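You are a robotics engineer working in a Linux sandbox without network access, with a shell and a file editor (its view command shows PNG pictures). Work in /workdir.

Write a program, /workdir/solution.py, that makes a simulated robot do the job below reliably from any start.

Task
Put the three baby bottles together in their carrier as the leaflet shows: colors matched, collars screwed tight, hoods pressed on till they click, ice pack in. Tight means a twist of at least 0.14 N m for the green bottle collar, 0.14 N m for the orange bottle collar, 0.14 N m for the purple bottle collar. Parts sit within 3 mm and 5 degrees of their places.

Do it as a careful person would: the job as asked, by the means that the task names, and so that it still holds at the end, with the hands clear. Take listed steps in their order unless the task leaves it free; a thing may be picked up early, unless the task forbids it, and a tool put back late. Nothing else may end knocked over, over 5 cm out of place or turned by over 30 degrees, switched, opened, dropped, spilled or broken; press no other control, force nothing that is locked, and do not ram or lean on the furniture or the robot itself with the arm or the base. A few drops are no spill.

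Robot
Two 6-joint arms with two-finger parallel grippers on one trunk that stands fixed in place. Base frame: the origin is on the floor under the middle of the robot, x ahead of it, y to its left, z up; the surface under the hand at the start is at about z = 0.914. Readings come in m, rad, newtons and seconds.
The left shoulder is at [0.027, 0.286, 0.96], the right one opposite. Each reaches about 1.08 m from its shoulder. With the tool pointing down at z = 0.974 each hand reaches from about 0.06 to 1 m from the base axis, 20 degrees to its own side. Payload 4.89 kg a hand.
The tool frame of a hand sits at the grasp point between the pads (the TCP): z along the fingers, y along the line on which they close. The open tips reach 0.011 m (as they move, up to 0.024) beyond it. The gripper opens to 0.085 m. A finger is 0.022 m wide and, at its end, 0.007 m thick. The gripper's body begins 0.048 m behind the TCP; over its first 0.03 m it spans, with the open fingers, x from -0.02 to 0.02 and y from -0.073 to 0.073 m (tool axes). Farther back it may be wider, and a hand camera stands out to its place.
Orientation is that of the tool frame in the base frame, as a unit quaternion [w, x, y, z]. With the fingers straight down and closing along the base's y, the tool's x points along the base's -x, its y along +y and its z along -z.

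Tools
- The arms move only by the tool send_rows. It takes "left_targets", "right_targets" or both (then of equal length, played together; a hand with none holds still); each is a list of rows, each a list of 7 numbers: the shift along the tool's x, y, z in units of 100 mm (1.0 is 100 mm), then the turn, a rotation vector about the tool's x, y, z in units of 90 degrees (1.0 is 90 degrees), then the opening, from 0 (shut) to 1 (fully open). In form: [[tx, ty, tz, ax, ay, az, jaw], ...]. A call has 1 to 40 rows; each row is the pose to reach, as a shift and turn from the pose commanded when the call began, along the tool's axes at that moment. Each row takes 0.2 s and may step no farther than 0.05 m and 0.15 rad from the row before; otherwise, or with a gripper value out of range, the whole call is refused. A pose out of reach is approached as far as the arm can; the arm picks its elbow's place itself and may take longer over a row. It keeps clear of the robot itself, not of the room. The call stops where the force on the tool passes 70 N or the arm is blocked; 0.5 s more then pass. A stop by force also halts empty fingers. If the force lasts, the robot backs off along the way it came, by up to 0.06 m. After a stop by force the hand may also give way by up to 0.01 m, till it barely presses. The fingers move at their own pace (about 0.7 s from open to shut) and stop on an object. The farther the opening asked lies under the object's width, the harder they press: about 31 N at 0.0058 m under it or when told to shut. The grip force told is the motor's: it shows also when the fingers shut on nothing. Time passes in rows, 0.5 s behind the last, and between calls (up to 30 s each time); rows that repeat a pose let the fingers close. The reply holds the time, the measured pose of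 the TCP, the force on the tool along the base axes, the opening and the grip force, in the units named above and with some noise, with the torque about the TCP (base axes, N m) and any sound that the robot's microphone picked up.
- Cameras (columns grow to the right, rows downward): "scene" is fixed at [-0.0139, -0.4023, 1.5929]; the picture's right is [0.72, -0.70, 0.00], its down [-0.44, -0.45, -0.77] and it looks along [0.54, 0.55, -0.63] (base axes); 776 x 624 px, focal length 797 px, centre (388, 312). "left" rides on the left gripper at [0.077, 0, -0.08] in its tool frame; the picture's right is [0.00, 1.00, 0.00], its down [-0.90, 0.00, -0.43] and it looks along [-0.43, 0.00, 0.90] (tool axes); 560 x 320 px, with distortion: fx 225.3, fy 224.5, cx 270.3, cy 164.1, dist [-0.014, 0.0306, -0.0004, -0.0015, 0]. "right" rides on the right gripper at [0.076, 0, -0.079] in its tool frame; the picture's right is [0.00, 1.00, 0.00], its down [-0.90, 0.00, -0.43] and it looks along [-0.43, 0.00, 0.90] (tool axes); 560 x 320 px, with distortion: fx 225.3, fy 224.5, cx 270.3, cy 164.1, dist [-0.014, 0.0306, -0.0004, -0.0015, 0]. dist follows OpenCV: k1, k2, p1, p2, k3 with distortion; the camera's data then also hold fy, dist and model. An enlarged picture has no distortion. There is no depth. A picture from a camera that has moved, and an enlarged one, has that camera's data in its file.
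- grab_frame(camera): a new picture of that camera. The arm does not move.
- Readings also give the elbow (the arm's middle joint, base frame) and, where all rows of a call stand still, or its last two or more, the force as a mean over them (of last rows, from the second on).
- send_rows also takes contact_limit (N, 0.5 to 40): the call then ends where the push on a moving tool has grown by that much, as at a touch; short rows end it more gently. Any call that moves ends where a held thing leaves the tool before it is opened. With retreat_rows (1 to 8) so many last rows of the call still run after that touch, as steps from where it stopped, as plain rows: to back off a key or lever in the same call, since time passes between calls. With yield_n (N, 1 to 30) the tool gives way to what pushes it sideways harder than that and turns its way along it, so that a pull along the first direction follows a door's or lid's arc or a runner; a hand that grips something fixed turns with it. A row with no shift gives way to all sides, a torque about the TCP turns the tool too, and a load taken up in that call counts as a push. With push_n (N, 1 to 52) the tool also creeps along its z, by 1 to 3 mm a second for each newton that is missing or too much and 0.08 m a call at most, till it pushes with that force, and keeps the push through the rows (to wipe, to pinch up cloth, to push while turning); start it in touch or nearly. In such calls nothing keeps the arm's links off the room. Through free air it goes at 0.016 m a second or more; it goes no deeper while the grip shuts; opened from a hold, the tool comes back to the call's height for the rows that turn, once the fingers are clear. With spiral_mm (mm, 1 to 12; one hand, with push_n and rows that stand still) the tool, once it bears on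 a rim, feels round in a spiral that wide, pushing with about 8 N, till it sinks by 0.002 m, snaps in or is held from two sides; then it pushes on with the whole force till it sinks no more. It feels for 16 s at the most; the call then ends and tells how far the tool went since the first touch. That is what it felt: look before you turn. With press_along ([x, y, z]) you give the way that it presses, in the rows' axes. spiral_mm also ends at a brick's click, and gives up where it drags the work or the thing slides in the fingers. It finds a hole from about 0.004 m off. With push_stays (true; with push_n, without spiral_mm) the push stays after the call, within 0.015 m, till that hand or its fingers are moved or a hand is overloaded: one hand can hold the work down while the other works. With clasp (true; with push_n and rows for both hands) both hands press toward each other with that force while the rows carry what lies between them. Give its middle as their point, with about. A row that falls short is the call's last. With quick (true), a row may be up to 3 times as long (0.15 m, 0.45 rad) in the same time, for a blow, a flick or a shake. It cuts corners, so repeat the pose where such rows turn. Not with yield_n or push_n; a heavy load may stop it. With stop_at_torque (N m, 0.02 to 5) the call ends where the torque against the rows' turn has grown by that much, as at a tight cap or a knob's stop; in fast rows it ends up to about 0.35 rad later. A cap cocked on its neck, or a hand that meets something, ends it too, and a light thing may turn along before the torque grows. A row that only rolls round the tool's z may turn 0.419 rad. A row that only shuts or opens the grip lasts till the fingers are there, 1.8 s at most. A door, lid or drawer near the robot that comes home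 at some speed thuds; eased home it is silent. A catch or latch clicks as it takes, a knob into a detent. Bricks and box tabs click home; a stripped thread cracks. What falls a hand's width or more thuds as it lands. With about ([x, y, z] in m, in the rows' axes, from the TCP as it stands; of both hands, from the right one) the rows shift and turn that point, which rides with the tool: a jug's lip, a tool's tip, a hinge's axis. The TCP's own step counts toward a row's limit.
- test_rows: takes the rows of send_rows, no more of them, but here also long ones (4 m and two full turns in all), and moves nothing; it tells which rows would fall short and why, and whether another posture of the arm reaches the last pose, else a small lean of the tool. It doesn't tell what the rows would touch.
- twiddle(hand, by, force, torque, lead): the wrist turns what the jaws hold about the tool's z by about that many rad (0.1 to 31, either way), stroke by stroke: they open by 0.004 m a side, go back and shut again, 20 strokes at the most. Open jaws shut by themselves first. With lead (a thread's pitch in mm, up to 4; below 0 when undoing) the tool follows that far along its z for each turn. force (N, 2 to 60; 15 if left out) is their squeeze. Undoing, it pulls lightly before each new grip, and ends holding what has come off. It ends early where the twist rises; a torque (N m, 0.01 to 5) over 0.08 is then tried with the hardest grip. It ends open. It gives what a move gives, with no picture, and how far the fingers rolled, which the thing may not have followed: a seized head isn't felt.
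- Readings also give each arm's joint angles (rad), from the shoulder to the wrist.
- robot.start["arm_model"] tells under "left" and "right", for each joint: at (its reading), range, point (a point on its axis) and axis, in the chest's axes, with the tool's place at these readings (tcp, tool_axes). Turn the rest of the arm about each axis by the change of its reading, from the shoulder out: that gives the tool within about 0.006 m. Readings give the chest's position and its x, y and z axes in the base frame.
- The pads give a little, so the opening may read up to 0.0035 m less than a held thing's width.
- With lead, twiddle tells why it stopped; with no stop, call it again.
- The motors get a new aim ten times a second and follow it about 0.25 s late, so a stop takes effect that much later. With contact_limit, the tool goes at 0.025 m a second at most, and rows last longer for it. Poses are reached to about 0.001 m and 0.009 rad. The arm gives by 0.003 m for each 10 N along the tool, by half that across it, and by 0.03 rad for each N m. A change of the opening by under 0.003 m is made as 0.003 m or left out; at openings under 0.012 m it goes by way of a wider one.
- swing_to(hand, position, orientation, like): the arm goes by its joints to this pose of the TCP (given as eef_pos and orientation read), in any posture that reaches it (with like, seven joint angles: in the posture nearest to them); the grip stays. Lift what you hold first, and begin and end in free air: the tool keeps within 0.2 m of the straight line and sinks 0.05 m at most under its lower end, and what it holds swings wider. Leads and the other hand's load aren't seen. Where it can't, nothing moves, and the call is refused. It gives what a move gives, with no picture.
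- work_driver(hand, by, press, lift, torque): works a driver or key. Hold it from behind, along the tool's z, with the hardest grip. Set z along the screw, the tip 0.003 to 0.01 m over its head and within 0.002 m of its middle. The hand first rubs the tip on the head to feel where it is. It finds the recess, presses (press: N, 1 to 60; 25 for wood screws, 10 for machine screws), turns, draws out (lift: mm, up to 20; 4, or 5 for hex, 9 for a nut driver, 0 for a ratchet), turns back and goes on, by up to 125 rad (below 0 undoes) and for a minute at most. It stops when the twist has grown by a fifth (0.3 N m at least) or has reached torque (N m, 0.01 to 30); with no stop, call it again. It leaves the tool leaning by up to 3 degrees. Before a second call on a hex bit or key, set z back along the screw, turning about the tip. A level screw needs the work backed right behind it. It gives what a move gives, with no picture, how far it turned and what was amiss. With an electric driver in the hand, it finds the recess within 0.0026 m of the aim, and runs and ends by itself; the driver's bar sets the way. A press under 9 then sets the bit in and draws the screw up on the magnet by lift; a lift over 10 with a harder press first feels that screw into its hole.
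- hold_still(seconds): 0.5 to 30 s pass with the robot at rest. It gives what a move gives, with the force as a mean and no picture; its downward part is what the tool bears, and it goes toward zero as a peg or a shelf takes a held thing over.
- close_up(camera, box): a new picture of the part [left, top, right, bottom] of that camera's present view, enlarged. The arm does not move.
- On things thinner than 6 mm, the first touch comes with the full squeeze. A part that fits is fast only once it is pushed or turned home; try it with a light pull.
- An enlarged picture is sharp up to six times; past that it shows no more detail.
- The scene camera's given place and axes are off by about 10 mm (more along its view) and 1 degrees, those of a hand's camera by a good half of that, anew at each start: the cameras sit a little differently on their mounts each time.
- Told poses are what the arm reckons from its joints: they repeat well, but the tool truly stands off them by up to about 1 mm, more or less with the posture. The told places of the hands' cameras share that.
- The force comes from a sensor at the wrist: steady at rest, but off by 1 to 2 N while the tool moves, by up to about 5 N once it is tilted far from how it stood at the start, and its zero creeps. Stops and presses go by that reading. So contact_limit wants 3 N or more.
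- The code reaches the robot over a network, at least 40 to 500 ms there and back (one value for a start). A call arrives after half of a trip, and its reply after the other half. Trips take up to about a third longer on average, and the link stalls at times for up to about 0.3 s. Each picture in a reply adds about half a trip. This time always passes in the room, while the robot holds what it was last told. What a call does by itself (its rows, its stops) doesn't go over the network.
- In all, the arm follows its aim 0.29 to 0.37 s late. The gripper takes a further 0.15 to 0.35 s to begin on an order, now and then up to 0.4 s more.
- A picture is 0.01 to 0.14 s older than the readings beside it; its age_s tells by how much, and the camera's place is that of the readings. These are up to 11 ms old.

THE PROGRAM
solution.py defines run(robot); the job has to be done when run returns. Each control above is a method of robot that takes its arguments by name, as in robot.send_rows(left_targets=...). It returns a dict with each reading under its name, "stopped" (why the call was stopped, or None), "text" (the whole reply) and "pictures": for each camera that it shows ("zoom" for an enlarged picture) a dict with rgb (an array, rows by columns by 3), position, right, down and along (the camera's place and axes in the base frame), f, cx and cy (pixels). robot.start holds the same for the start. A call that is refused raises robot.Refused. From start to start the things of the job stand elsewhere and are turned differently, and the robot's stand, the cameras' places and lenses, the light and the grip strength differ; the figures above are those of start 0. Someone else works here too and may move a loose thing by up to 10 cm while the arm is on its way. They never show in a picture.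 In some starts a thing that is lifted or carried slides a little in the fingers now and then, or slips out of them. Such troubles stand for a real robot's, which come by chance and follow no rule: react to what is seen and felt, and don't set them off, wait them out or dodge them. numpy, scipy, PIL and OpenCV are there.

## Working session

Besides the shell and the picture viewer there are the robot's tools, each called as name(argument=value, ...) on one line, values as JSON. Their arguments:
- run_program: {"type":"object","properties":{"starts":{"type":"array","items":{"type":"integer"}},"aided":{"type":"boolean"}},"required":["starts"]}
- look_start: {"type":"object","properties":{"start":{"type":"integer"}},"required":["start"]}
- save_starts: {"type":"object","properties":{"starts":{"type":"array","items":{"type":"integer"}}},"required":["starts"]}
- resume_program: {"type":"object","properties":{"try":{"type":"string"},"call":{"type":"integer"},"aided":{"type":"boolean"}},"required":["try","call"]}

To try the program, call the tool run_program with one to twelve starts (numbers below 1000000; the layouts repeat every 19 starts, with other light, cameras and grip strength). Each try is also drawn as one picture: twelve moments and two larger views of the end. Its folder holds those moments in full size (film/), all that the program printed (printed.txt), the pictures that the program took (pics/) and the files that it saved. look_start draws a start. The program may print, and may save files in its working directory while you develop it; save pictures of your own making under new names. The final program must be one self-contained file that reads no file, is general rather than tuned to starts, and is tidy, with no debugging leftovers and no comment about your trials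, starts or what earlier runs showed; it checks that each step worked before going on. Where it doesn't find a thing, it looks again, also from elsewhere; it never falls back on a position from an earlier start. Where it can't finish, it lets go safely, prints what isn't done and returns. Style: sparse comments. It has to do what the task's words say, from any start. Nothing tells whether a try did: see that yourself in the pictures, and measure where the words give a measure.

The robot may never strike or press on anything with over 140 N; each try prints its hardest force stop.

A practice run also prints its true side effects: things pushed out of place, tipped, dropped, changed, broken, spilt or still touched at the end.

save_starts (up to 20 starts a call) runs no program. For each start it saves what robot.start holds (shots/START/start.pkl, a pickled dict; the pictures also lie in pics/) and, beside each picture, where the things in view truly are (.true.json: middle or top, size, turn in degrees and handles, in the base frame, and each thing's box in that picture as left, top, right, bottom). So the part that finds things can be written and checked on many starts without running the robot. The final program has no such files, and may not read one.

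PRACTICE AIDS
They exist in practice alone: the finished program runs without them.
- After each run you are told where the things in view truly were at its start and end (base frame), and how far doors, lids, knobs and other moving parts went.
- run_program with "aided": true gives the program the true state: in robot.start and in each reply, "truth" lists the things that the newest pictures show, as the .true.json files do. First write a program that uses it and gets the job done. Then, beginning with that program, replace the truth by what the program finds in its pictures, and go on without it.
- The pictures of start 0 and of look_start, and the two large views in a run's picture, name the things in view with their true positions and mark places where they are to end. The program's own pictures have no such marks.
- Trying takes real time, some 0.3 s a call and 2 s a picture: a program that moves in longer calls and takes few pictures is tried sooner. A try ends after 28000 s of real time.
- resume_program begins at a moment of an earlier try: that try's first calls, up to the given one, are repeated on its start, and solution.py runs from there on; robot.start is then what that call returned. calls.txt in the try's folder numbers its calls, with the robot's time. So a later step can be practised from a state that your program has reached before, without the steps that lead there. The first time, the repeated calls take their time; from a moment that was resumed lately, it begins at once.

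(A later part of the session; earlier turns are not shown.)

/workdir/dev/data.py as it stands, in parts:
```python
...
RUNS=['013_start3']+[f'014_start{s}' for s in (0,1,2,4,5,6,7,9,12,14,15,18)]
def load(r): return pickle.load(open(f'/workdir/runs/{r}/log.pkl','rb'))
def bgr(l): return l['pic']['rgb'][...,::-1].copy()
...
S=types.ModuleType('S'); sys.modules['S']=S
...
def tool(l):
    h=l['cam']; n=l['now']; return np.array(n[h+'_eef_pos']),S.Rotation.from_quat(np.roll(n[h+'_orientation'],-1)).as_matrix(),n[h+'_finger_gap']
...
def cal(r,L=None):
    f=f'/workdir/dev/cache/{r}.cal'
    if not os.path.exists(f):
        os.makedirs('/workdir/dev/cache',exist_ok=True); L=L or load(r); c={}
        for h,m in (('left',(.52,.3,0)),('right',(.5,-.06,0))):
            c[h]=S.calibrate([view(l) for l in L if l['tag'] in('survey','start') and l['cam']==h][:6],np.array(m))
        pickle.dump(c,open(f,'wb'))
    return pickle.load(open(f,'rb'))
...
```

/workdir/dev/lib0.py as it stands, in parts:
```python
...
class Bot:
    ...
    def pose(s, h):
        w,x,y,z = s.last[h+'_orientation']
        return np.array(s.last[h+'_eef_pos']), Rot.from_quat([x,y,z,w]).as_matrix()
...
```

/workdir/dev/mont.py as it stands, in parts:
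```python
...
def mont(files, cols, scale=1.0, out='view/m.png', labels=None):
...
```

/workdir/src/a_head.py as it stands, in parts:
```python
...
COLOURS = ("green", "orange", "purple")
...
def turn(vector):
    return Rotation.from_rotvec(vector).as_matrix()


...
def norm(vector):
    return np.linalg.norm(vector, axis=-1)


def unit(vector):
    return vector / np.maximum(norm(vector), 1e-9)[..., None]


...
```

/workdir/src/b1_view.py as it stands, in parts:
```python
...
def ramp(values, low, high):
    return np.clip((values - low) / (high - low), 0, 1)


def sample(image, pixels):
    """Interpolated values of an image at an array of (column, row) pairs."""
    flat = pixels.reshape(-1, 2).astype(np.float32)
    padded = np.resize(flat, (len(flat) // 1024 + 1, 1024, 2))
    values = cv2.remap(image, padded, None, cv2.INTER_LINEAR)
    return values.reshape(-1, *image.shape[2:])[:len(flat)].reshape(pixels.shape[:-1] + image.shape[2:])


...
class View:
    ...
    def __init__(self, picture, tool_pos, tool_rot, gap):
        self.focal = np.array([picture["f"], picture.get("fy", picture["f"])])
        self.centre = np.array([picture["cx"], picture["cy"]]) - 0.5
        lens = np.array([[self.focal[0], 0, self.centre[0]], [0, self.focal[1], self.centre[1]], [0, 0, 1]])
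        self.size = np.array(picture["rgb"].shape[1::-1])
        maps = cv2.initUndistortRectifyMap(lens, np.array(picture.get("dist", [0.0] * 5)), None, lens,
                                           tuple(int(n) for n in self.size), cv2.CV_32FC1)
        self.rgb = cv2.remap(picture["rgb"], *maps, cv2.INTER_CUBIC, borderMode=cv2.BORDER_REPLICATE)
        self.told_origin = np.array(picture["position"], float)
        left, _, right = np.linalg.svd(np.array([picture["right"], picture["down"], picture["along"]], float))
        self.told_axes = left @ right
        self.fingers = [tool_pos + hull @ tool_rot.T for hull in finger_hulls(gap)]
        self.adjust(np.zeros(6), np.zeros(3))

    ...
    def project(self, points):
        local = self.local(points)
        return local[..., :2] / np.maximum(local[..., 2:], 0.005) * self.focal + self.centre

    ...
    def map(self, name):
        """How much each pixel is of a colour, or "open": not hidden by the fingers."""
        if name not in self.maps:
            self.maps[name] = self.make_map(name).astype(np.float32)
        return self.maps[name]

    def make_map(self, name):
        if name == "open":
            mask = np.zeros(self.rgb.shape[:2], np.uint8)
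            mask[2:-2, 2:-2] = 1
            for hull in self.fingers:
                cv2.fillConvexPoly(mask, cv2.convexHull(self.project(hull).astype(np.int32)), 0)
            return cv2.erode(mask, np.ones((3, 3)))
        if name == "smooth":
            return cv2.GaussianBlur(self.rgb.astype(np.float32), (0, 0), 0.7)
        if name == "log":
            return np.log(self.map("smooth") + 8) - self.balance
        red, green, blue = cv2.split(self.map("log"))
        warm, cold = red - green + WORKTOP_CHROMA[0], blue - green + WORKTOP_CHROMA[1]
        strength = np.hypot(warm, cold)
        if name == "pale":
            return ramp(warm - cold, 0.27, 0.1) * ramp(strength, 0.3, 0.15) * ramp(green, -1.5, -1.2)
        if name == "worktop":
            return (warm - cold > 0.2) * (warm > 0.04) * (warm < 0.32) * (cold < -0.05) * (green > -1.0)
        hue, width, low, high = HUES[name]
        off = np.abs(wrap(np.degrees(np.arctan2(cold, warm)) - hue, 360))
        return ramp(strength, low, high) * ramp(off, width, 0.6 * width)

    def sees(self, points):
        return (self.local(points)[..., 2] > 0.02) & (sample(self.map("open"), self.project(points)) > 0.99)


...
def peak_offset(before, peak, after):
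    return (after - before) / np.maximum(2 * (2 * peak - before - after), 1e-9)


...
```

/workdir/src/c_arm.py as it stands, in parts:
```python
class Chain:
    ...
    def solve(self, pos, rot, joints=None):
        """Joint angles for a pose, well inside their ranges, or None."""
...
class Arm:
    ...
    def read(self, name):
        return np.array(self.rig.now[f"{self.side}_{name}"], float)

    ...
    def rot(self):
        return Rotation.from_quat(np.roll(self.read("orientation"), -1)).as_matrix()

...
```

```bash
cd /workdir; cat runs/014_start0/printed.txt | grep -v '^$' | head -120; cat dev/mont.py; cd dev; python -c "
from data import *
L=load('014_start0')
print(len(L)); print([l['tag'] for l in L])
print(L[3]['truth'][:20]); print({k:(v if k!='rgb' else v.shape) for k,v in L[3]['pic'].items()})
"
```

```text
  47.5 grip bottle green travel left [0.5395 0.4287 0.9943] gap 0.0512 29.8 F [0.6 0.3 0.4]
     in hand [0.1, -0.1, 80.0] gap 0.0512 tilt 0 lean 0 well moved [0. 0. 0.]
     contact dz 0.3
      [('green travel bottle', [0.476, 0.252, 0.975], 0)]
  75.2 grip bottle orange travel left [0.6242 0.4182 0.9954] gap 0.0516 30.1 F [-0.2  0.3  0.5]
     in hand [0.6, 0.3, 81.1] gap 0.0516 tilt 0 lean 0 well moved [0. 0. 0.]
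     contact dz 0.1
      [('orange travel bottle', [0.51, 0.181, 0.975], 0)]
 103.5 grip bottle purple travel left [0.3602 0.3915 0.9953] gap 0.0504 23.8 F [-0.1  0.4  1.2]
     in hand [-0.5, 0.1, 80.9] gap 0.0504 tilt 0 lean 0 well moved [0. 0. 0.]
     contact dz 0.2
      [('purple travel bottle', [0.546, 0.112, 0.975], 0)]
 135.5 grip vent vent left [0.4702 0.5444 1.0407] gap 0.0152 22.5 F [ 0.   0.6 -0.1]
     in hand [-0.4, 0.5, 112.4] gap 0.0152 tilt 0 lean 0 well moved [0. 0. 0.]
     contact dz 0.0
      [('vent tube', [0.476, 0.252, 0.994], 0)]
 167.3 grip vent vent left [0.5252 0.543  1.0407] gap 0.0152 30.4 F [-0.3  0.7  0.6]
     in hand [0.4, 0.0, 112.8] gap 0.0152 tilt 0 lean 0 well moved [0. 0. 0.]
     contact dz -0.1
      [('vent tube', [0.511, 0.181, 0.994], 0)]
 199.9 grip vent vent left [0.5804 0.5411 1.0405] gap 0.0148 31.0 F [-0.6  0.9  0.5]
     in hand [0.0, 0.3, 112.2] gap 0.0148 tilt 0 lean 0 well moved [0. 0. 0.]
     contact dz 0.1
      [('vent tube', [0.546, 0.112, 0.994], 0)]
 233.1 grip nipple nipple right [0.6126 0.0081 0.9424] gap 0.0248 29.8 F [-0.3 -0.5 -0.2]
     in hand [0.7, -0.3, 28.4] gap 0.0248 tilt 0 lean 0 well moved [0. 0. 0.]
     contact dz -0.4
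      [('bottle nipple', [0.475, 0.253, 1.052], 0)]
 262.2 grip nipple nipple right [ 0.4305 -0.0035  0.9424] gap 0.0244 25.9 F [-0.3  0.   0.1]
     in hand [0.5, -0.4, 28.2] gap 0.0244 tilt 0 lean 0 well moved [0. 0. 0.]
     contact dz -0.1
      [('bottle nipple', [0.511, 0.181, 1.052], 0)]
 289.8 grip nipple nipple right [ 0.5226 -0.0083  0.9417] gap 0.0248 30.1 F [-0.4 -0.3 -0.4]
     in hand [-0.2, -0.5, 27.7] gap 0.0248 tilt 1 lean 0 well moved [0. 0. 0.]
     contact dz -0.5
      [('bottle nipple', [0.546, 0.112, 1.052], 0)]
 318.5 grip collar green collar right [ 0.5966 -0.0691  0.9371] gap 0.044 30.3 F [-0.6 -0.1  0. ]
     in hand [0.5, 0.0, 23.7] gap 0.044 tilt 0 lean 0 well moved [0. 0. 0.]
     contact dz -0.5
     run down [np.float64(1.0482), (1.0468, 0.04), (1.0391, 0.02), (1.0394, 0.09)]
      [('green bottle collar', [0.477, 0.253, 1.03], 0)]
 384.3 grip collar orange collar right [ 0.3485 -0.0258  0.9368] gap 0.0444 29.8 F [-0.8 -0.4  0.2]
     in hand [0.2, -0.4, 23.2] gap 0.0444 tilt 0 lean 0 well moved [0. 0. 0.]
     contact dz -0.2
     run down [np.float64(1.048), (1.0471, 0.03), (1.0389, 0.01), (1.0392, 0.14)]
      [('orange bottle collar', [0.511, 0.183, 1.03], 0)]
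 449.3 grip collar purple collar right [ 0.4198 -0.0899  0.9372] gap 0.0444 30.1 F [-0.7  0.2 -0.2]
     in hand [0.3, -0.6, 22.7] gap 0.0444 tilt 0 lean 0 well moved [0. 0. 0.]
     contact dz 0.6
     run down [np.float64(1.0483), (1.0466, 0.01), (1.0388, 0.01), (1.0395, 0.12)]
      [('purple bottle collar', [0.545, 0.113, 1.03], 0)]
holder green -0.1 0.57 [ 0.5  -0.18  2.05  0.14 -2.42  0.11]
 523.5 hold left [0.4694 0.2504 0.9809] gap 0.0516 30.4 F [ 1.3 -2.7 -0.4]
 532.9 at collar right [0.4775 0.2528 1.0435] gap 0.0608 0.1 F [-0.7  0.  -0.2]
     ['every row is in reach', 'every row is in reach']
     ! 547.0 twiddle the twist at the wrist rose to the torque asked for ['fingers rolled: 0.017', 'strokes: 2']
     torques [0.0, 0.18, 0.24, 0.02, 0.02, 0.01, 0.03, 0.03, 0.01, 0.03, 0.03] [0.4771 0.2527 1.0439]
      [('green travel bottle', [0.477, 0.252, 0.975], 0), ('green bottle collar', [0.477, 0.252, 1.03], 0), ('green bottle hood', [0.515, -0.175, 0.937], 0)]
holder orange -0.1 0.53 [ 0.63  0.03  1.86  0.14 -2.54  0.15]
 582.8 hold left [0.5039 0.1798 0.9809] gap 0.0508 31.2 F [ 0.5 -2.7  0.1]
 591.1 at collar right [0.511  0.1828 1.0435] gap 0.0608 0.1 F [-0.4 -0.4  0.2]
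     ['every row is in reach', 'every row is in reach']
     ! 605.3 twiddle the twist at the wrist rose to the torque asked for ['fingers rolled: 0.017', 'strokes: 2']
     torques [0.02, 0.19, 0.28, 0.72] [0.5115 0.1823 1.0439]
      [('orange travel bottle', [0.511, 0.182, 0.975], 0), ('orange bottle collar', [0.511, 0.182, 1.03], 0), ('orange bottle hood', [0.67, -0.16, 0.937], 0)]
holder purple -0.1 0.46 [ 0.71  0.22  1.64  0.09 -2.63  0.18]
 633.3 hold left [0.5374 0.1095 0.981 ] gap 0.0516 30.3 F [ 1.  -2.9 -0.2]
 641.5 at collar right [0.5458 0.1126 1.0433] gap 0.06 0.1 F [-0.6 -0.5  0.7]
     ['every row is in reach', 'every row is in reach']
     ! 655.1 twiddle the twist at the wrist rose to the torque asked for ['fingers rolled: 0.017', 'strokes: 2']
     torques [-0.01, 0.13, 0.25, 0.34] [0.5458 0.1127 1.0438]
      [('purple travel bottle', [0.546, 0.112, 0.975], 0), ('purple bottle collar', [0.546, 0.112, 1.03], 0)]
 696.6 grip hood green hood right [ 0.5158 -0.1752  0.9392] gap 0.0412 16.9 F [ 0.3 -0.5  0. ]
     in hand [1.0, -0.1, 25.6] gap 0.0412 tilt 1 lean 0 well moved [0. 0. 0.]
     contact dz -0.9
      [('green bottle hood', [0.476, 0.252, 1.059], 0)]
     ! 724.1 send_rows None ['heard: snap']
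     pressed 35 1.1055 1.1037
 739.3 grip hood orange hood right [ 0.6699 -0.1599  0.939 ] gap 0.0416 18.9 F [-0.2 -0.5  0.3]
     in hand [0.5, -0.6, 25.5] gap 0.0416 tilt 1 lean 0 well moved [0. 0. 0.]
     contact dz -0.7
      [('orange bottle hood', [0.511, 0.182, 1.059], 0)]
     ! 764.1 send_rows None ['heard: snap']
     pressed 20 1.1057 1.1041
Traceback (most recent call last):
  File "solution.py", line 392, in run
    try: j.all()
         ~~~~~^^
  File "solution.py", line 388, in all
    s.ok=[c for c in s.ok if s.bring(s.use(s.R),'hood',c+' hood',c,s.get(c+' hood')[0])]
                                                                   ~~~~~~~~~~~~~~~~^^^
IndexError: list index out of range
real 1471.1185538768768 ['green', 'orange', 'purple']
import sys, numpy as np, cv2
def mont(files, cols, scale=1.0, out='view/m.png', labels=None):
    ims=[cv2.imread(f) if isinstance(f,str) else f for f in files]
    ims=[cv2.resize(i,None,fx=scale,fy=scale,interpolation=cv2.INTER_AREA if scale<1 else cv2.INTER_CUBIC) for i in ims]
    h=max(i.shape[0] for i in ims); w=max(i.shape[1] for i in ims)
    rows=(len(ims)+cols-1)//cols
    M=np.zeros((rows*h,cols*w,3),np.uint8)
    for k,i in enumerate(ims):
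        r,c=divmod(k,cols); M[r*h:r*h+i.shape[0],c*w:c*w+i.shape[1]]=i
        lab=labels[k] if labels else (files[k].split('/')[-1] if isinstance(files[k],str) else str(k))
        cv2.putText(M,str(lab),(c*w+4,r*h+14),0,0.45,(0,255,255),1)
    cv2.imwrite(out,M)
if __name__=='__main__':
    mont(sys.argv[4:],int(sys.argv[2]),float(sys.argv[3]),sys.argv[1])
110
['start', 'start', 'start', 'survey', 'survey', 'survey', 'survey', 'survey', 'survey', 'survey', 'survey', 'survey', 'survey', 'look bottle green travel', 'pre bottle green travel', 'held bottle green travel', 'hover bottle green travel green', 'down bottle green travel green', 'after bottle green travel green', 'look bottle orange travel', 'pre bottle orange travel', 'held bottle orange travel', 'hover bottle orange travel orange', 'down bottle orange travel orange', 'after bottle orange travel orange', 'look bottle purple travel', 'pre bottle purple travel', 'held bottle purple travel', 'hover bottle purple travel purple', 'down bottle purple travel purple', 'after bottle purple travel purple', 'look vent vent', 'pre vent vent', 'held vent vent', 'hover vent vent green', 'down vent vent green', 'after vent vent green', 'look vent vent', 'pre vent vent', 'held vent vent', 'hover vent vent orange', 'down vent vent orange', 'after vent vent orange', 'look vent vent', 'pre vent vent', 'held vent vent', 'hover vent vent purple', 'down vent vent purple', 'after vent vent purple', 'look nipple nipple', 'pre nipple nipple', 'held nipple nipple', 'hover nipple nipple green', 'down nipple nipple green', 'after nipple nipple green', 'look nipple nipple', 'pre nipple nipple', 'held nipple nipple', 'hover nipple nipple orange', 'down nipple nipple orange', 'after nipple nipple orange', 'look nipple nipple', 'pre nipple nipple',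 'held nipple nipple', 'hover nipple nipple purple', 'down nipple nipple purple', 'after nipple nipple purple', 'look collar green collar', 'pre collar green collar', 'held collar green collar', 'hover collar green collar green', 'down collar green collar green', 'after collar green collar green', 'look collar orange collar', 'pre collar orange collar', 'held collar orange collar', 'hover collar orange collar orange', 'down collar orange collar orange', 'after collar orange collar orange', 'look collar purple collar', 'pre collar purple collar', 'held collar purple collar', 'hover collar purple collar purple', 'down collar purple collar purple', 'after collar purple collar purple', 'holdlook green', 'holding green', 'turnlook green', 'tight green', 'holdlook orange', 'holding orange', 'turnlook orange', 'tight orange', 'holdlook purple', 'holding purple', 'turnlook purple', 'tight purple', 'survey', 'look hood green hood', 'pre hood green hood', 'held hood green hood', 'hover hood green hood green', 'down hood green hood green', 'after hood green hood green', 'look hood orange hood', 'pre hood orange hood', 'held hood orange hood', 'hover hood orange hood orange', 'down hood orange hood orange', 'after hood orange hood orange']
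[{'name': 'bottle carrier', 'centre': [0.525, 0.189, 0.932], 'size': [0.244, 0.122, 0.036], 'yaw': -64.0, 'tilt': 0, 'foot_top_z': [0.914, 0.95]}, {'name': 'green travel bottle', 'centre': [0.539, 0.429, 0.969], 'size': [0.052, 0.052, 0.11], 'yaw': -109.0, 'tilt': 0, 'foot_top_z': [0.914, 1.024]}, {'name': 'vent tube', 'centre': [0.47, 0.545, 0.977], 'size': [0.035, 0.034, 0.099], 'yaw': -92.0, 'tilt': 0, 'foot_top_z': [0.928, 1.027]}, {'name': 'bottle nipple', 'centre': [0.431, -0.004, 0.934], 'size': [0.035, 0.033, 0.041], 'yaw': -91.0, 'tilt': 0, 'foot_top_z': [0.914, 0.955]}, {'name': 'orange travel bottle', 'centre': [0.624, 0.418, 0.969], 'size': [0.052, 0.052, 0.11], 'yaw': -95.0, 'tilt': 0, 'foot_top_z': [0.914, 1.024]}, {'name': 'vent tube', 'centre': [0.525, 0.543, 0.977], 'size': [0.035, 0.034, 0.099], 'yaw': -92.0, 'tilt': 0, 'foot_top_z': [0.928, 1.027]}, {'name': 'bottle nipple', 'centre': [0.523, -0.008, 0.934], 'size': [0.035, 0.033, 0.041], 'yaw': -101.0, 'tilt': 0, 'foot_top_z': [0.914, 0.955]}, {'name': 'purple travel bottle', 'centre': [0.361, 0.392, 0.969], 'size': [0.052, 0.052, 0.11], 'yaw': -80.0, 'tilt': 0, 'foot_top_z': [0.914, 1.024]}, {'name': 'vent tube', 'centre': [0.58, 0.541, 0.977], 'size': [0.035, 0.034, 0.099], 'yaw': -92.0, 'tilt': 0, 'foot_top_z': [0.928, 1.027]}, {'name': 'bottle nipple', 'centre': [0.612, 0.008, 0.934], 'size': [0.035, 0.033, 0.041], 'yaw': -77.0, 'tilt': 0, 'foot_top_z': [0.914, 0.955]}, {'name': 'ice pack', 'centre': [0.398, 0.537, 0.951], 'size': [0.11, 0.02, 0.075], 'yaw': -93.0, 'tilt': 0, 'foot_top_z': [0.914, 0.989]}, {'name': 'green bottle collar', 'centre': [0.597, -0.069, 0.924], 'size': [0.045, 0.045, 0.021], 'yaw': -92.0, 'tilt': 0, 'foot_top_z': [0.914, 0.935]}, {'name': 'green bottle hood', 'centre': [0.515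, -0.175, 0.937], 'size': [0.045, 0.045, 0.046], 'yaw': -84.0, 'tilt': 0, 'foot_top_z': [0.914, 0.96]}, {'name': 'orange bottle collar', 'centre': [0.349, -0.026, 0.924], 'size': [0.045, 0.045, 0.021], 'yaw': -94.0, 'tilt': 0, 'foot_top_z': [0.914, 0.935]}, {'name': 'orange bottle hood', 'centre': [0.67, -0.16, 0.937], 'size': [0.045, 0.045, 0.046], 'yaw': -113.0, 'tilt': 0, 'foot_top_z': [0.914, 0.96]}, {'name': 'purple bottle collar', 'centre': [0.42, -0.09, 0.924], 'size': [0.045, 0.045, 0.021], 'yaw': -123.0, 'tilt': 0, 'foot_top_z': [0.914, 0.935]}]
{'position': array([ 0.42, -0.06,  1.32]), 'right': array([-0.,  1., -0.]), 'down': array([0.9 , 0.  , 0.43]), 'along': array([ 0.43, -0.  , -0.9 ]), 'f': 225.3, 'cx': 270.3, 'cy': 164.1, 'fy': 224.5, 'dist': array([-0.01,  0.03, -0.  , -0.  ,  0.  ]), 'model': 'radial', 'age_s': 0.024, 'rgb': (320, 560, 3)}
```

View /workdir/start0/pics/000_scene.png

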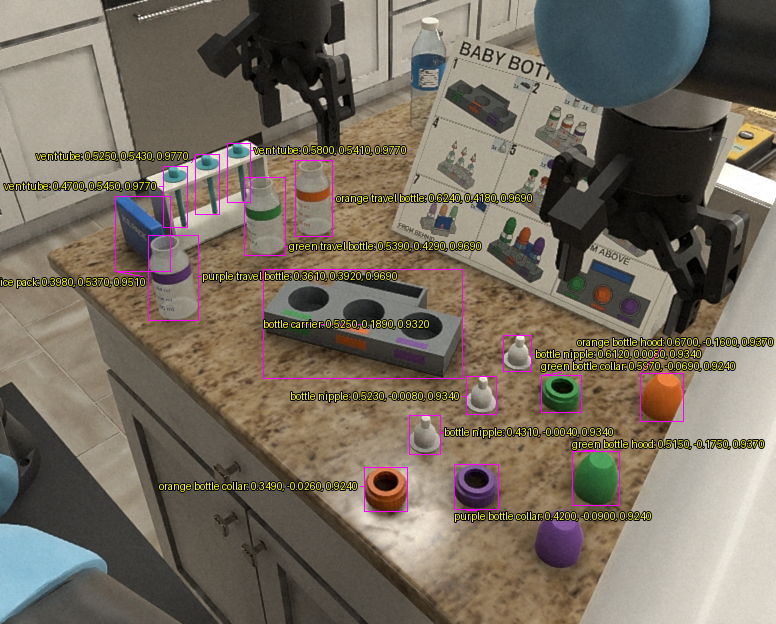

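```bash
cd /workdir/dev; python -c "
from data import *
L=load('014_start4')
ls=[l for l in L if l['tag'] in('survey','start') and l['cam']!='scene'][:12]
mont([bgr(l) for l in ls],3,1.0,'/workdir/view/m.png',[l['tag']+l['cam'] for l in ls])
ls=[[l for l in L if l['tag'].startswith(t+' '+k)][1] for k in ('bottle','vent','nipple','collar','hood') for t in ('look','pre','hover')]
mont([bgr(l) for l in ls],3,1.0,'/workdir/view/m2.png',[l['tag'] for l in ls])
"
```

```text
(no output)
```

View /workdir/view/m.png

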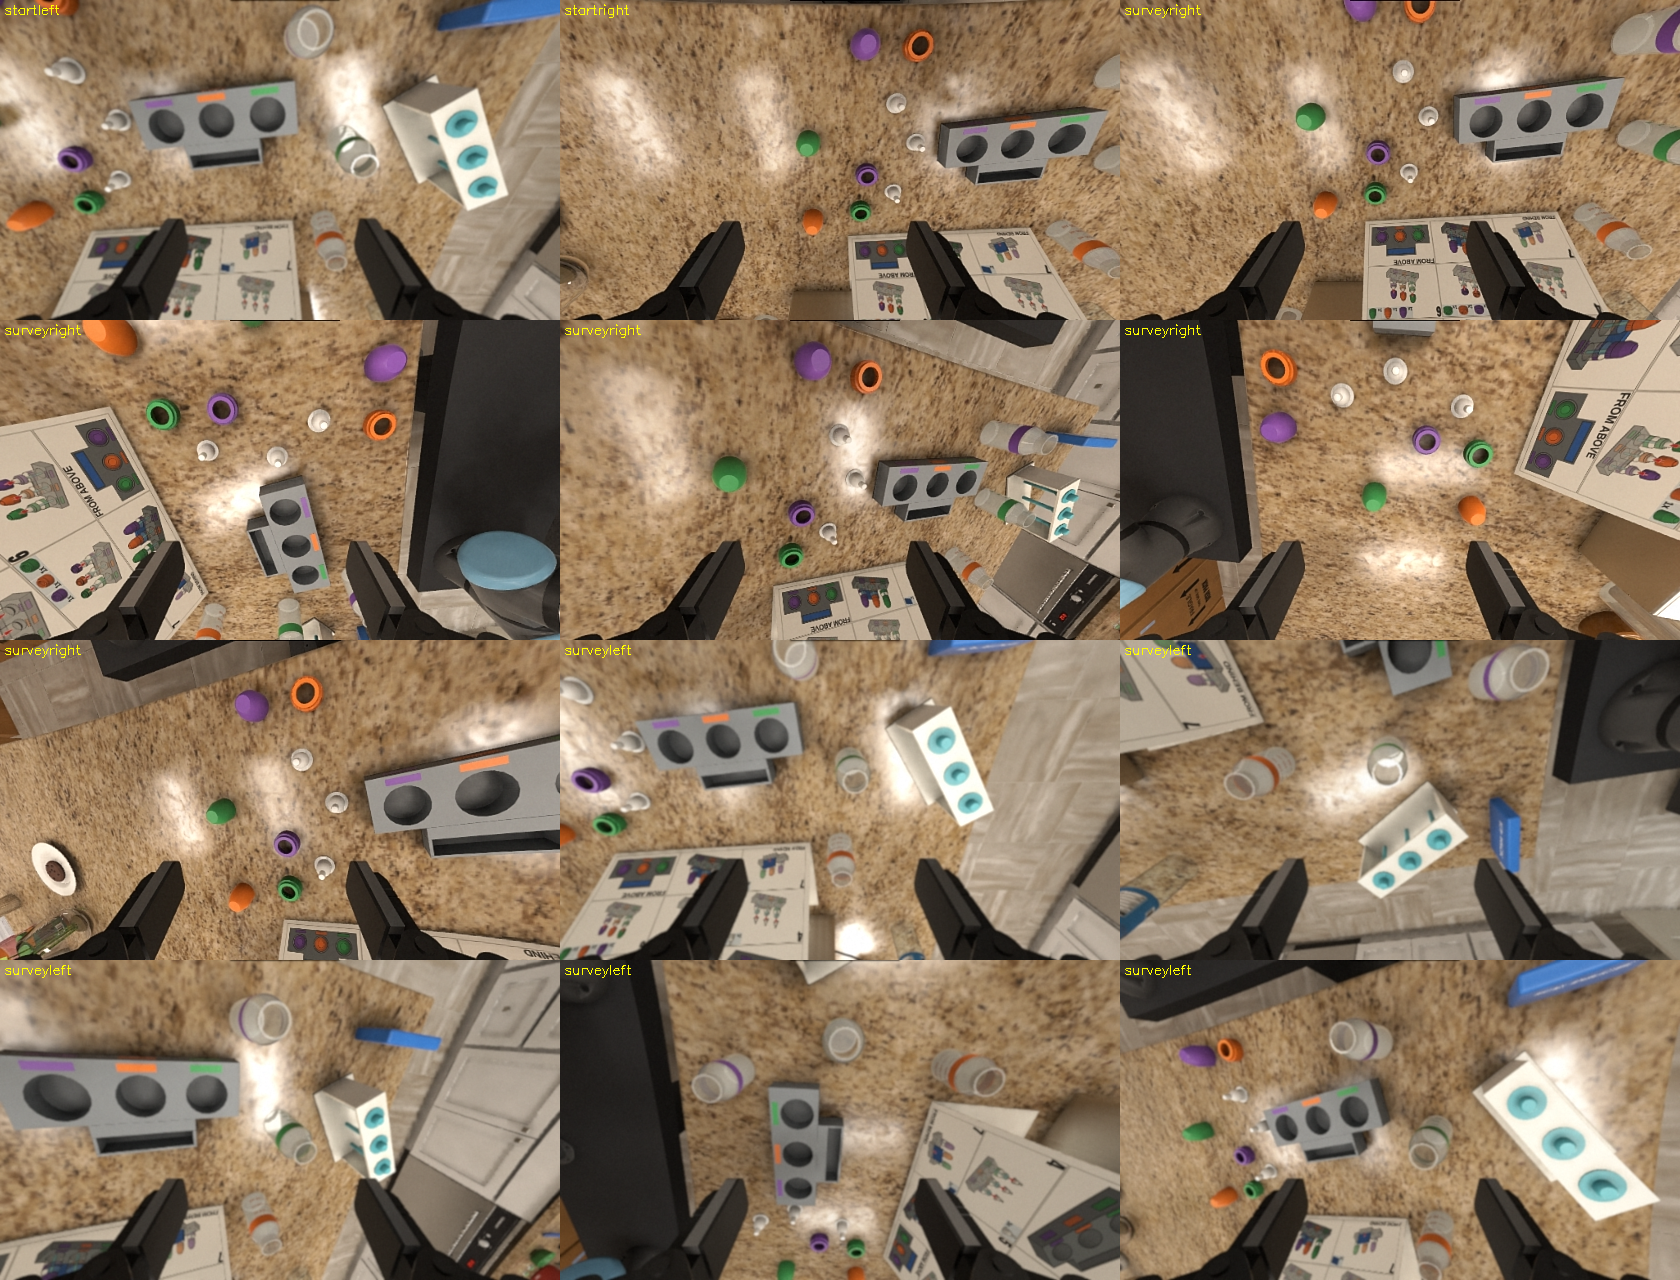

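View /workdir/view/m2.png

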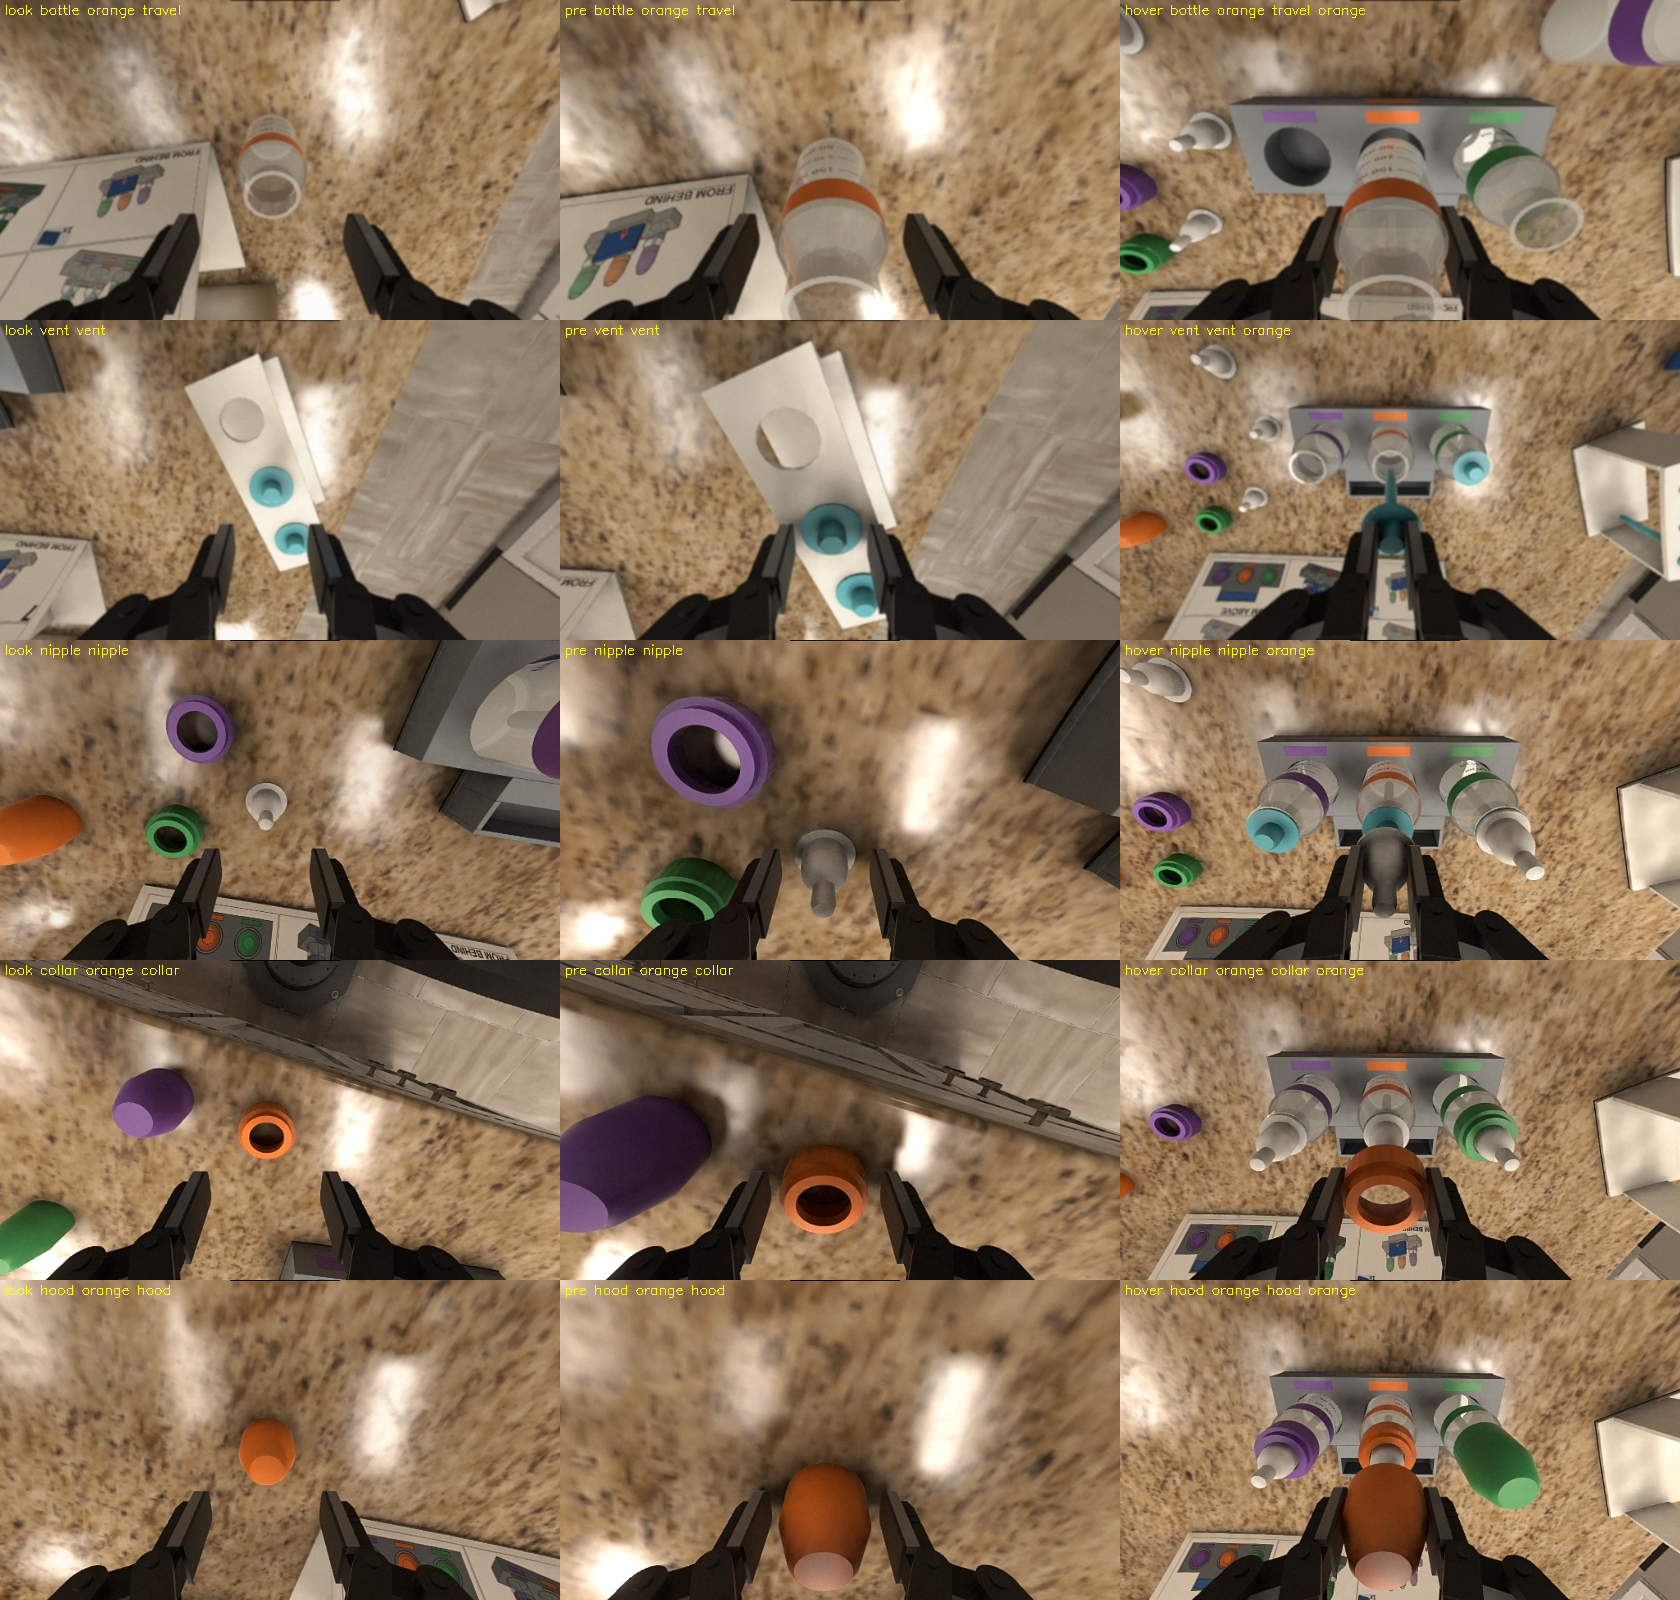

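```bash
cd /workdir; python - <<'E'
s=open('src/b1_view.py').read()
s=s.replace('''        self.told_origin = np.array''','''        self.covered = np.all([(m > 1) & (m < n - 2) for m, n in zip(maps, self.size)], 0)
        self.told_origin = np.array''')
s=s.replace('''            mask = np.zeros(self.rgb.shape[:2], np.uint8)
            mask[2:-2, 2:-2] = 1
''','''            mask = np.pad(self.covered[2:-2, 2:-2], 2).astype(np.uint8)
''')
open('src/b1_view.py','w').write(s)
E
cat > src/b2_fit.py <<'E'
def lathe(colour, *profile):
    """A convex round piece from (radius, height) pairs in mm."""
    angles = np.linspace(0, 2 * np.pi, 28, endpoint=False)
    return colour, np.array([(r * np.cos(a), r * np.sin(a), z) for r, z in profile for a in angles]) / 1000


def block(colour, x, y, z):
    return colour, np.array(list(product(x, y, z))) / 1000


def shape_of(kind, colour):
    if kind == "bottle":
        return [lathe("pale", (26, 0), (26, 62)), lathe(colour, (26.2, 62), (26.2, 78)),
                lathe("pale", (26, 78), (26, 81), (17.5, 97)), lathe("pale", (17.5, 97), (17.5, 110))]
    if kind == "vent":
        return [lathe(colour, (3.5, 0), (3.5, 86)), lathe(colour, (17.5, 86), (17.5, 88)), lathe(colour, (7.6, 88), (6.5, 99))]
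    if kind == "nipple":
        return [lathe(colour, (17.5, 0), (17.5, 2.7)), lathe(colour, (12.4, 2.7), (12.4, 15), (10, 23), (5.2, 28.5)),
                lathe(colour, (5.2, 28.5), (5.2, 41))]
    if kind == "collar":
        return [lathe(colour, (22.7, 0), (22.7, 15)), lathe(colour, (19, 15), (19, 21))]
    if kind == "hood":
        return [lathe(colour, (22.5, 0), (22.5, 25), (15.5, 42), (12, 46.5))]
    if kind == "ice pack":
        return [block(colour, (-55, 55), (-10, 10), (0, 75))]
    labels = [block(name, (x - 20, x + 20), (-56.2, -46.8), [36]) for name, x in zip(COLOURS, (-78, 0, 78))]
    return labels + [block("pale", (-122, 122), (-60, 18), (0, 36)), block("pale", (-60.5, 60.5), (18, 62), (0, 35.9))]


class Polygon:
    """The outline of a convex piece in a view."""

    def __init__(self, view, points):
        pixels = view.project(points)
        order = cv2.convexHull(pixels.astype(np.float32), returnPoints=False)[:, 0]
        order = np.r_[order, order[0]]
        self.points, self.pixels = points[order], pixels[order]
        sides = np.diff(self.pixels, axis=0)
        self.along = np.r_[0, np.cumsum(norm(sides))]
        self.normals = unit(sides[:, ::-1] * [1, -1])
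        self.offsets = np.sum(self.normals * self.pixels[:-1], 1)

    def distance(self, pixels):
        return (pixels @ self.normals.T - self.offsets).max(-1)

    def samples(self):
        count = int(np.clip(self.along[-1] / 3, 8, 120))
        along = (np.arange(count) + 0.5) / count * self.along[-1]
        points = np.stack([np.interp(along, self.along, column) for column in self.points.T], 1)
        return points, self.normals[np.searchsorted(self.along, along) - 1]


@dataclass
class Body:
    """A shape of convex coloured pieces at a pose."""
    shape: list
    pos: np.ndarray
    rot: np.ndarray
    score: float = 0.0

    def at(self, point):
        return self.pos + point @ self.rot.T

    def hulls(self):
        return [self.at(points) for _, points in self.shape]

    def moved(self, twist, pivot):
        spin = turn(twist[3:])
        return Body(self.shape, pivot + spin @ (self.pos - pivot) + twist[:3], spin @ self.rot)

    def polygons(self, view):
        """Colours and outlines of the pieces from back to front."""
        eye = (view.origin - self.pos) @ self.rot[:, 2]
        pieces = sorted(self.shape, key=lambda piece: -abs(piece[1][:, 2].mean() - eye))
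        return [(colour, Polygon(view, self.at(points))) for colour, points in pieces]

    def edges(self, view, covers=()):
        """For each colour, points on its visible border and their outward normals."""
        local = view.local(np.concatenate(self.hulls()))
        if local[:, 2].min() < 0.02:
            return {}
        polygons = self.polygons(view)
        colours = np.array([""] + [colour for colour, _ in polygons])
        found = [polygon.samples() for _, polygon in polygons]
        owner = np.repeat(np.arange(len(found)), [len(points) for points, _ in found])
        points, normals = (np.concatenate(column) for column in zip(*found))
        pixels = view.project(points)
        keep = view.sees(points)
        beyond = np.zeros(len(points), int)
        for number, (_, polygon) in enumerate(polygons):
            keep &= (owner >= number) | (polygon.distance(pixels) > 0.7)
            beyond[(owner != number) & (polygon.distance(pixels + 1.5 * normals) < 0)] = number + 1
        for cover in covers:
            keep &= Polygon(view, cover).distance(pixels) > 2
        inner, outer = colours[owner + 1], colours[beyond]
        flip = (inner == "pale") & (outer != "")
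        keep &= inner != outer
        normals[flip] *= -1
        named = np.where(flip, outer, inner)
        return {colour: (points[keep & (named == colour)], normals[keep & (named == colour)]) for colour in np.unique(named[keep])}


def find_edges(view, colour, pixels, normals, reach):
    """Along each normal: how far away the colour's border lies, and how distinct it is."""
    steps = np.arange(-reach - 3, reach + 3.1, 0.5)
    lines = pixels[:, None] + normals[:, None] * steps[:, None]
    member = cv2.blur(sample(view.map(colour), lines), (3, 1))
    shade = sample(view.map("smooth"), lines)
    contrast = np.maximum(member[:, 2:-10] - member[:, 10:-2], 0) * sample(view.map("open"), lines[:, 6:-6])
    slope = norm(shade[:, 7:-5] - shade[:, 5:-7])
    best = np.argmax((contrast * np.sqrt(slope) * (1 - 0.4 * (steps[6:-6] / reach) ** 2))[:, 1:-1], 1) + 1
    rows = np.arange(len(pixels))
    fine = np.clip(peak_offset(*(slope[rows, best + i] for i in (-1, 0, 1))), -1, 1)
    return steps[6 + best] + 0.5 * fine, contrast[rows, best]


def fit(body, views, freedom, pivot=None, reaches=(10, 6, 4, 2.5, 2), covers=()):
    """Move a body, along the twists given as rows of freedom, till its borders lie on those seen."""
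    pivot = body.pos if pivot is None else pivot
    total = np.zeros(len(freedom))
    moved = body
    for reach in reaches:
        parts = []
        for view in views:
            for colour, (points, normals) in moved.edges(view, covers).items():
                offsets, contrast = find_edges(view, colour, view.project(points), normals, reach)
                local, scaled = view.local(points), normals * view.focal
                pull = np.c_[scaled, -np.sum(scaled * local[:, :2], 1) / local[:, 2]] / local[:, 2:] @ view.axes
                slopes = np.c_[pull, np.cross(points - pivot, pull)] @ freedom.T
                parts.append((slopes, offsets, contrast ** 2 * (0.4 if colour == "pale" else 1)))
        if not parts:
            break
        slopes, offsets, trust = (np.concatenate(column) for column in zip(*parts))
        step = np.zeros(len(freedom))
        for _ in range(4):
            weighted = slopes.T * trust / (1 + ((offsets - slopes @ step) / (0.3 * reach)) ** 2)
            step = np.linalg.solve(weighted @ slopes + np.eye(len(step)), weighted @ offsets - total)
        total += step
        moved = body.moved(total @ freedom, pivot)
    moved.score = rate(moved, views, covers)
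    return moved


def rate(body, views, covers=(), reach=1.5):
    """The share of a body's borders that the views confirm; each colour counts alike."""
    shares = {}
    for view in views:
        for colour, (points, normals) in body.edges(view, covers).items():
            _, contrast = find_edges(view, colour, view.project(points), normals, reach)
            shares.setdefault(colour, []).append(ramp(contrast, 0.15, 0.5))
    shares = [np.concatenate(share) for share in shares.values()]
    wanted = len({colour for colour, _ in body.shape})
    return sum(share.sum() / (len(share) + 5) for share in shares) / wanted


def sliding(shift, spin=0.0):
    """The freedom of a thing on the worktop."""
    return np.diag([shift, shift, 0, 0, 0, spin])[[0, 1, 5]]


E
cat >> dev/data.py <<'E'
KINDS={'travel bottle':'bottle','vent':'vent','nipple':'nipple','collar':'collar','hood':'hood','ice':'ice pack','carrier':'carrier'}
def kindcol(t):
    k=[v for n,v in KINDS.items() if n in t['name']][0]
    return k,{'vent':'teal','nipple':'pale','ice pack':'blue','carrier':'pale'}.get(k,t['name'].split()[0])
def body(t):
    k,c=kindcol(t); return S.Body(S.shape_of(k,c),np.array([*t['centre'][:2],t['foot_top_z'][0]]),S.turn(S.UP*np.radians(t['yaw'])))
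def draw(v,bodies,z=3,pad=25,covers=(),crop=True):
    im=cv2.resize(v.rgb[...,::-1],None,fx=z,fy=z,interpolation=cv2.INTER_CUBIC); P=[]
    for b,col in zip(bodies,[(0,255,255),(255,0,0),(0,0,255)]*9):
        for c,(p,n) in b.edges(v,covers).items():
            for q in v.project(p): cv2.circle(im,tuple(((q+.5)*z-.5).round().astype(int).tolist()),1,col,-1); P.append(q)
    if not P or not crop: return im
    lo=np.maximum((np.min(P,0)-pad)*z,0).astype(int); hi=((np.max(P,0)+pad)*z).astype(int)
    return im[lo[1]:hi[1],lo[0]:hi[0]]
import cv2
E
cat > dev/t_fit.py <<'E'
from data import *
import collections
E=collections.defaultdict(list); t0=time.time()
for r in RUNS:
    L=load(r); C=cal(r,L)
    for l in L:
        tg=l['tag'].split()
        if tg[0] in('look','pre'):
            v=view(l,C); p=tool(l)[0]
            c=[t for t in l['truth'] if kindcol(t)[0]==tg[1] and np.linalg.norm((t['centre']-p)[:2])<.01 and t['tilt']<3]
            if not c: continue
            b=body(c[0]); b0=b.moved(np.r_[np.random.randn(2)*.002,0,0,0,0],b.pos)
            if tg[1]=='vent': b0.shape=b0.shape[1:]
            f=S.fit(b0,[v],S.sliding(.01)); E[tg[0]+' '+tg[1]].append((*((f.pos-b.pos)[:2]*1e3),f.score,RUNS.index(r)))
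        if tg[0]=='hover':
            v=view(l,C); c=[t for t in l['truth'] if 'carrier' in t['name']]
            if not c: continue
            b=body(c[0]); b0=b.moved(np.r_[np.random.randn(2)*.002,0,0,0,.01],b.pos)
            f=S.fit(b0,[v],S.sliding(.01,.1)); E['carrier '+tg[1]].append((*((f.pos-b.pos)@b.rot*1e3)[:2],f.score,RUNS.index(r)))
print(time.time()-t0)
for k,e in E.items():
    e=np.array(e); print(f'{k:16}',len(e),'mean',e[:,:2].mean(0),'sd',e[:,:2].std(0),'max',np.abs(e[:,:2]).max(0),'score',np.percentile(e[:,2],[0,10,50]))
for i,r in enumerate(RUNS):
    print(r,[np.array([x[:2] for k in ks for x in E[k] if x[3]==i] or [[0,0]]).mean(0) for ks in (['look bottle'],['look vent'],['carrier bottle'],['carrier vent'],['look collar','look hood'],['pre collar','pre hood'],['carrier collar'])])
E
cd dev; python t_fit.py
```

```text
12.42640471458435
look bottle      39 mean [ 0.94 -0.25] sd [0.89 1.  ] max [2.81 2.1 ] score [0.41 0.57 0.71]
pre bottle       39 mean [ 1.51 -0.37] sd [0.92 0.95] max [3.49 2.02] score [0.48 0.59 0.74]
carrier bottle   38 mean [ 0.32 -0.49] sd [1.2  0.84] max [3.14 2.24] score [0.69 0.74 0.77]
look vent        36 mean [ 0.37 -0.17] sd [0.76 1.05] max [1.67 1.89] score [0.89 0.89 0.9 ]
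pre vent         36 mean [ 0.62 -0.14] sd [0.84 1.03] max [2.08 1.88] score [0.92 0.92 0.92]
carrier vent     36 mean [ 0.19 -0.4 ] sd [1.21 0.67] max [2.75 1.6 ] score [0.74 0.74 0.78]
look nipple      36 mean [0.59 0.05] sd [0.47 0.64] max [1.63 1.49] score [0.35 0.73 0.9 ]
pre nipple       35 mean [0.94 0.05] sd [0.52 0.68] max [1.99 1.7 ] score [0.54 0.75 0.82]
carrier nipple   35 mean [ 0.29 -0.65] sd [0.64 0.48] max [1.86 1.44] score [0.59 0.72 0.74]
look collar      35 mean [0.45 0.06] sd [0.54 0.6 ] max [1.73 1.14] score [0.89 0.91 0.93]
pre collar       35 mean [ 0.34 -0.04] sd [0.56 0.6 ] max [1.65 1.26] score [0.84 0.88 0.95]
carrier collar   35 mean [ 0.29 -0.7 ] sd [0.63 0.53] max [1.78 1.71] score [0.62 0.71 0.73]
look hood        23 mean [-0.03 -0.19] sd [0.56 0.61] max [1.2  1.25] score [0.89 0.9  0.93]
pre hood         23 mean [ 0.31 -0.21] sd [0.57 0.66] max [1.24 1.42] score [0.42 0.62 0.75]
carrier hood     22 mean [ 0.33 -0.82] sd [0.7  0.43] max [1.86 1.78] score [0.7  0.72 0.73]
013_start3 [array([1.54, 0.12]), array([0.81, 0.18]), array([-0.63, -0.72]), array([-0.72, -0.75]), array([-0.09, -0.59]), array([ 0.07, -0.68]), array([ 0.49, -1.09])]
014_start0 [array([-0.43, -1.41]), array([-0.32, -1.26]), array([ 0.49, -1.93]), array([ 0.51, -0.95]), array([0.31, 0.07]), array([ 0.17, -0.04]), array([0.24, 0.04])]
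014_start1 [array([ 1.32, -0.59]), array([ 0.39, -0.85]), array([ 1.13, -0.52]), array([ 1.03, -0.71]), array([0.06, 0.44]), array([-0.08,  0.42]), array([-0.57, -1.41])]
014_start2 [array([-0.32,  0.4 ]), array([-0.83, -0.15]), array([-0.07, -1.78]), array([-0.  , -1.01]), array([0., 0.]), array([0., 0.]), array([0., 0.])]
014_start4 [array([0.32, 1.33]), array([-0.48,  1.04]), array([-0.8 , -0.74]), array([-1.18, -0.59]), array([ 0.45, -0.01]), array([ 0.33, -0.09]), array([ 0.39, -0.39])]
014_start5 [array([ 1.89, -0.64]), array([ 1.35, -0.65]), array([0.53, 1.21]), array([0.95, 1.44]), array([0.35, 0.04]), array([0.53, 0.03]), array([0.1 , 0.08])]
014_start6 [array([1.12, 0.55]), array([0.74, 1.37]), array([-0.91, -0.13]), array([-1.46, -0.27]), array([-0.06, -0.36]), array([-0.01, -0.59]), array([ 0.57, -0.67])]
014_start7 [array([1.35, 0.48]), array([0.92, 0.43]), array([-0.02, -0.45]), array([-0.11, -0.47]), array([ 0.89, -0.85]), array([ 1.11, -0.93]), array([ 1.61, -0.34])]
014_start9 [array([1.49, 1.22]), array([1.09, 1.54]), array([-1.27,  0.15]), array([-1.53, -0.1 ]), array([ 0.39, -0.28]), array([ 0.58, -0.36]), array([ 0.52, -0.05])]
014_start12 [array([-0.14, -1.3 ]), array([-0.92, -0.93]), array([ 1.45, -1.05]), array([ 1.29, -1.45]), array([-0.64,  0.76]), array([-0.61,  0.74]), array([-0.4 , -1.05])]
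014_start14 [array([ 2.36, -0.61]), array([ 1.21, -0.47]), array([0.99, 0.84]), array([0.86, 0.61]), array([ 0.79, -0.74]), array([ 1.17, -0.67]), array([ 0.67, -0.76])]
014_start15 [array([ 0.79, -1.08]), array([ 0.06, -1.08]), array([ 0.99, -0.26]), array([ 0.85, -0.41]), array([0.69, 0.82]), array([0.68, 0.7 ]), array([-0.71, -1.07])]
014_start18 [array([ 0.88, -1.7 ]), array([ 0.36, -1.54]), array([ 2.37, -0.43]), array([ 2.12, -0.36]), array([-0.01,  0.3 ]), array([0.03, 0.27]), array([ 0.48, -1.39])]
```

```bash
cd /workdir/dev; cat > t_ov.py <<'E'
from data import *
ims=[];labs=[]
for r in ('014_start0','014_start14'):
    L=load(r); C=cal(r,L)
    for tag in ('look bottle','pre bottle','pre vent','pre nipple','pre collar','look hood'):
        l=[l for l in L if l['tag'].startswith(tag)][0]; v=view(l,C); p=tool(l)[0]
        t=[t for t in l['truth'] if kindcol(t)[0]==tag.split()[1] and np.linalg.norm((t['centre']-p)[:2])<.01][0]
        b=body(t)
        if 'vent' in tag: b.shape=b.shape[1:]
        f=S.fit(b,[v],S.sliding(.01)); im=draw(v,[f],z=3 if tag=='pre bottle' else 4,pad=8); ims.append(im[:560,:420]); labs.append(tag+' %.2f'%f.score)
mont(ims[:6]+ims[6:8],4,1,'/workdir/view/m.png',labs)
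l=[l for l in L if l['tag'].startswith('hover bottle')][0]; v=view(l,C); b=body([t for t in l['truth'] if 'carrier' in t['name']][0]); f=S.fit(b,[v],S.sliding(.01,.1))
l2=[l for l in L if l['tag']=='survey'][5]; v2=view(l2,C); f2=S.fit(b,[v2],S.sliding(.01,.1))
mont([draw(v,[f],z=4,pad=8),draw(v2,[f2],z=6,pad=8)],1,1,'/workdir/view/m2.png')
E
python t_ov.py
```

```text
(no output)
```

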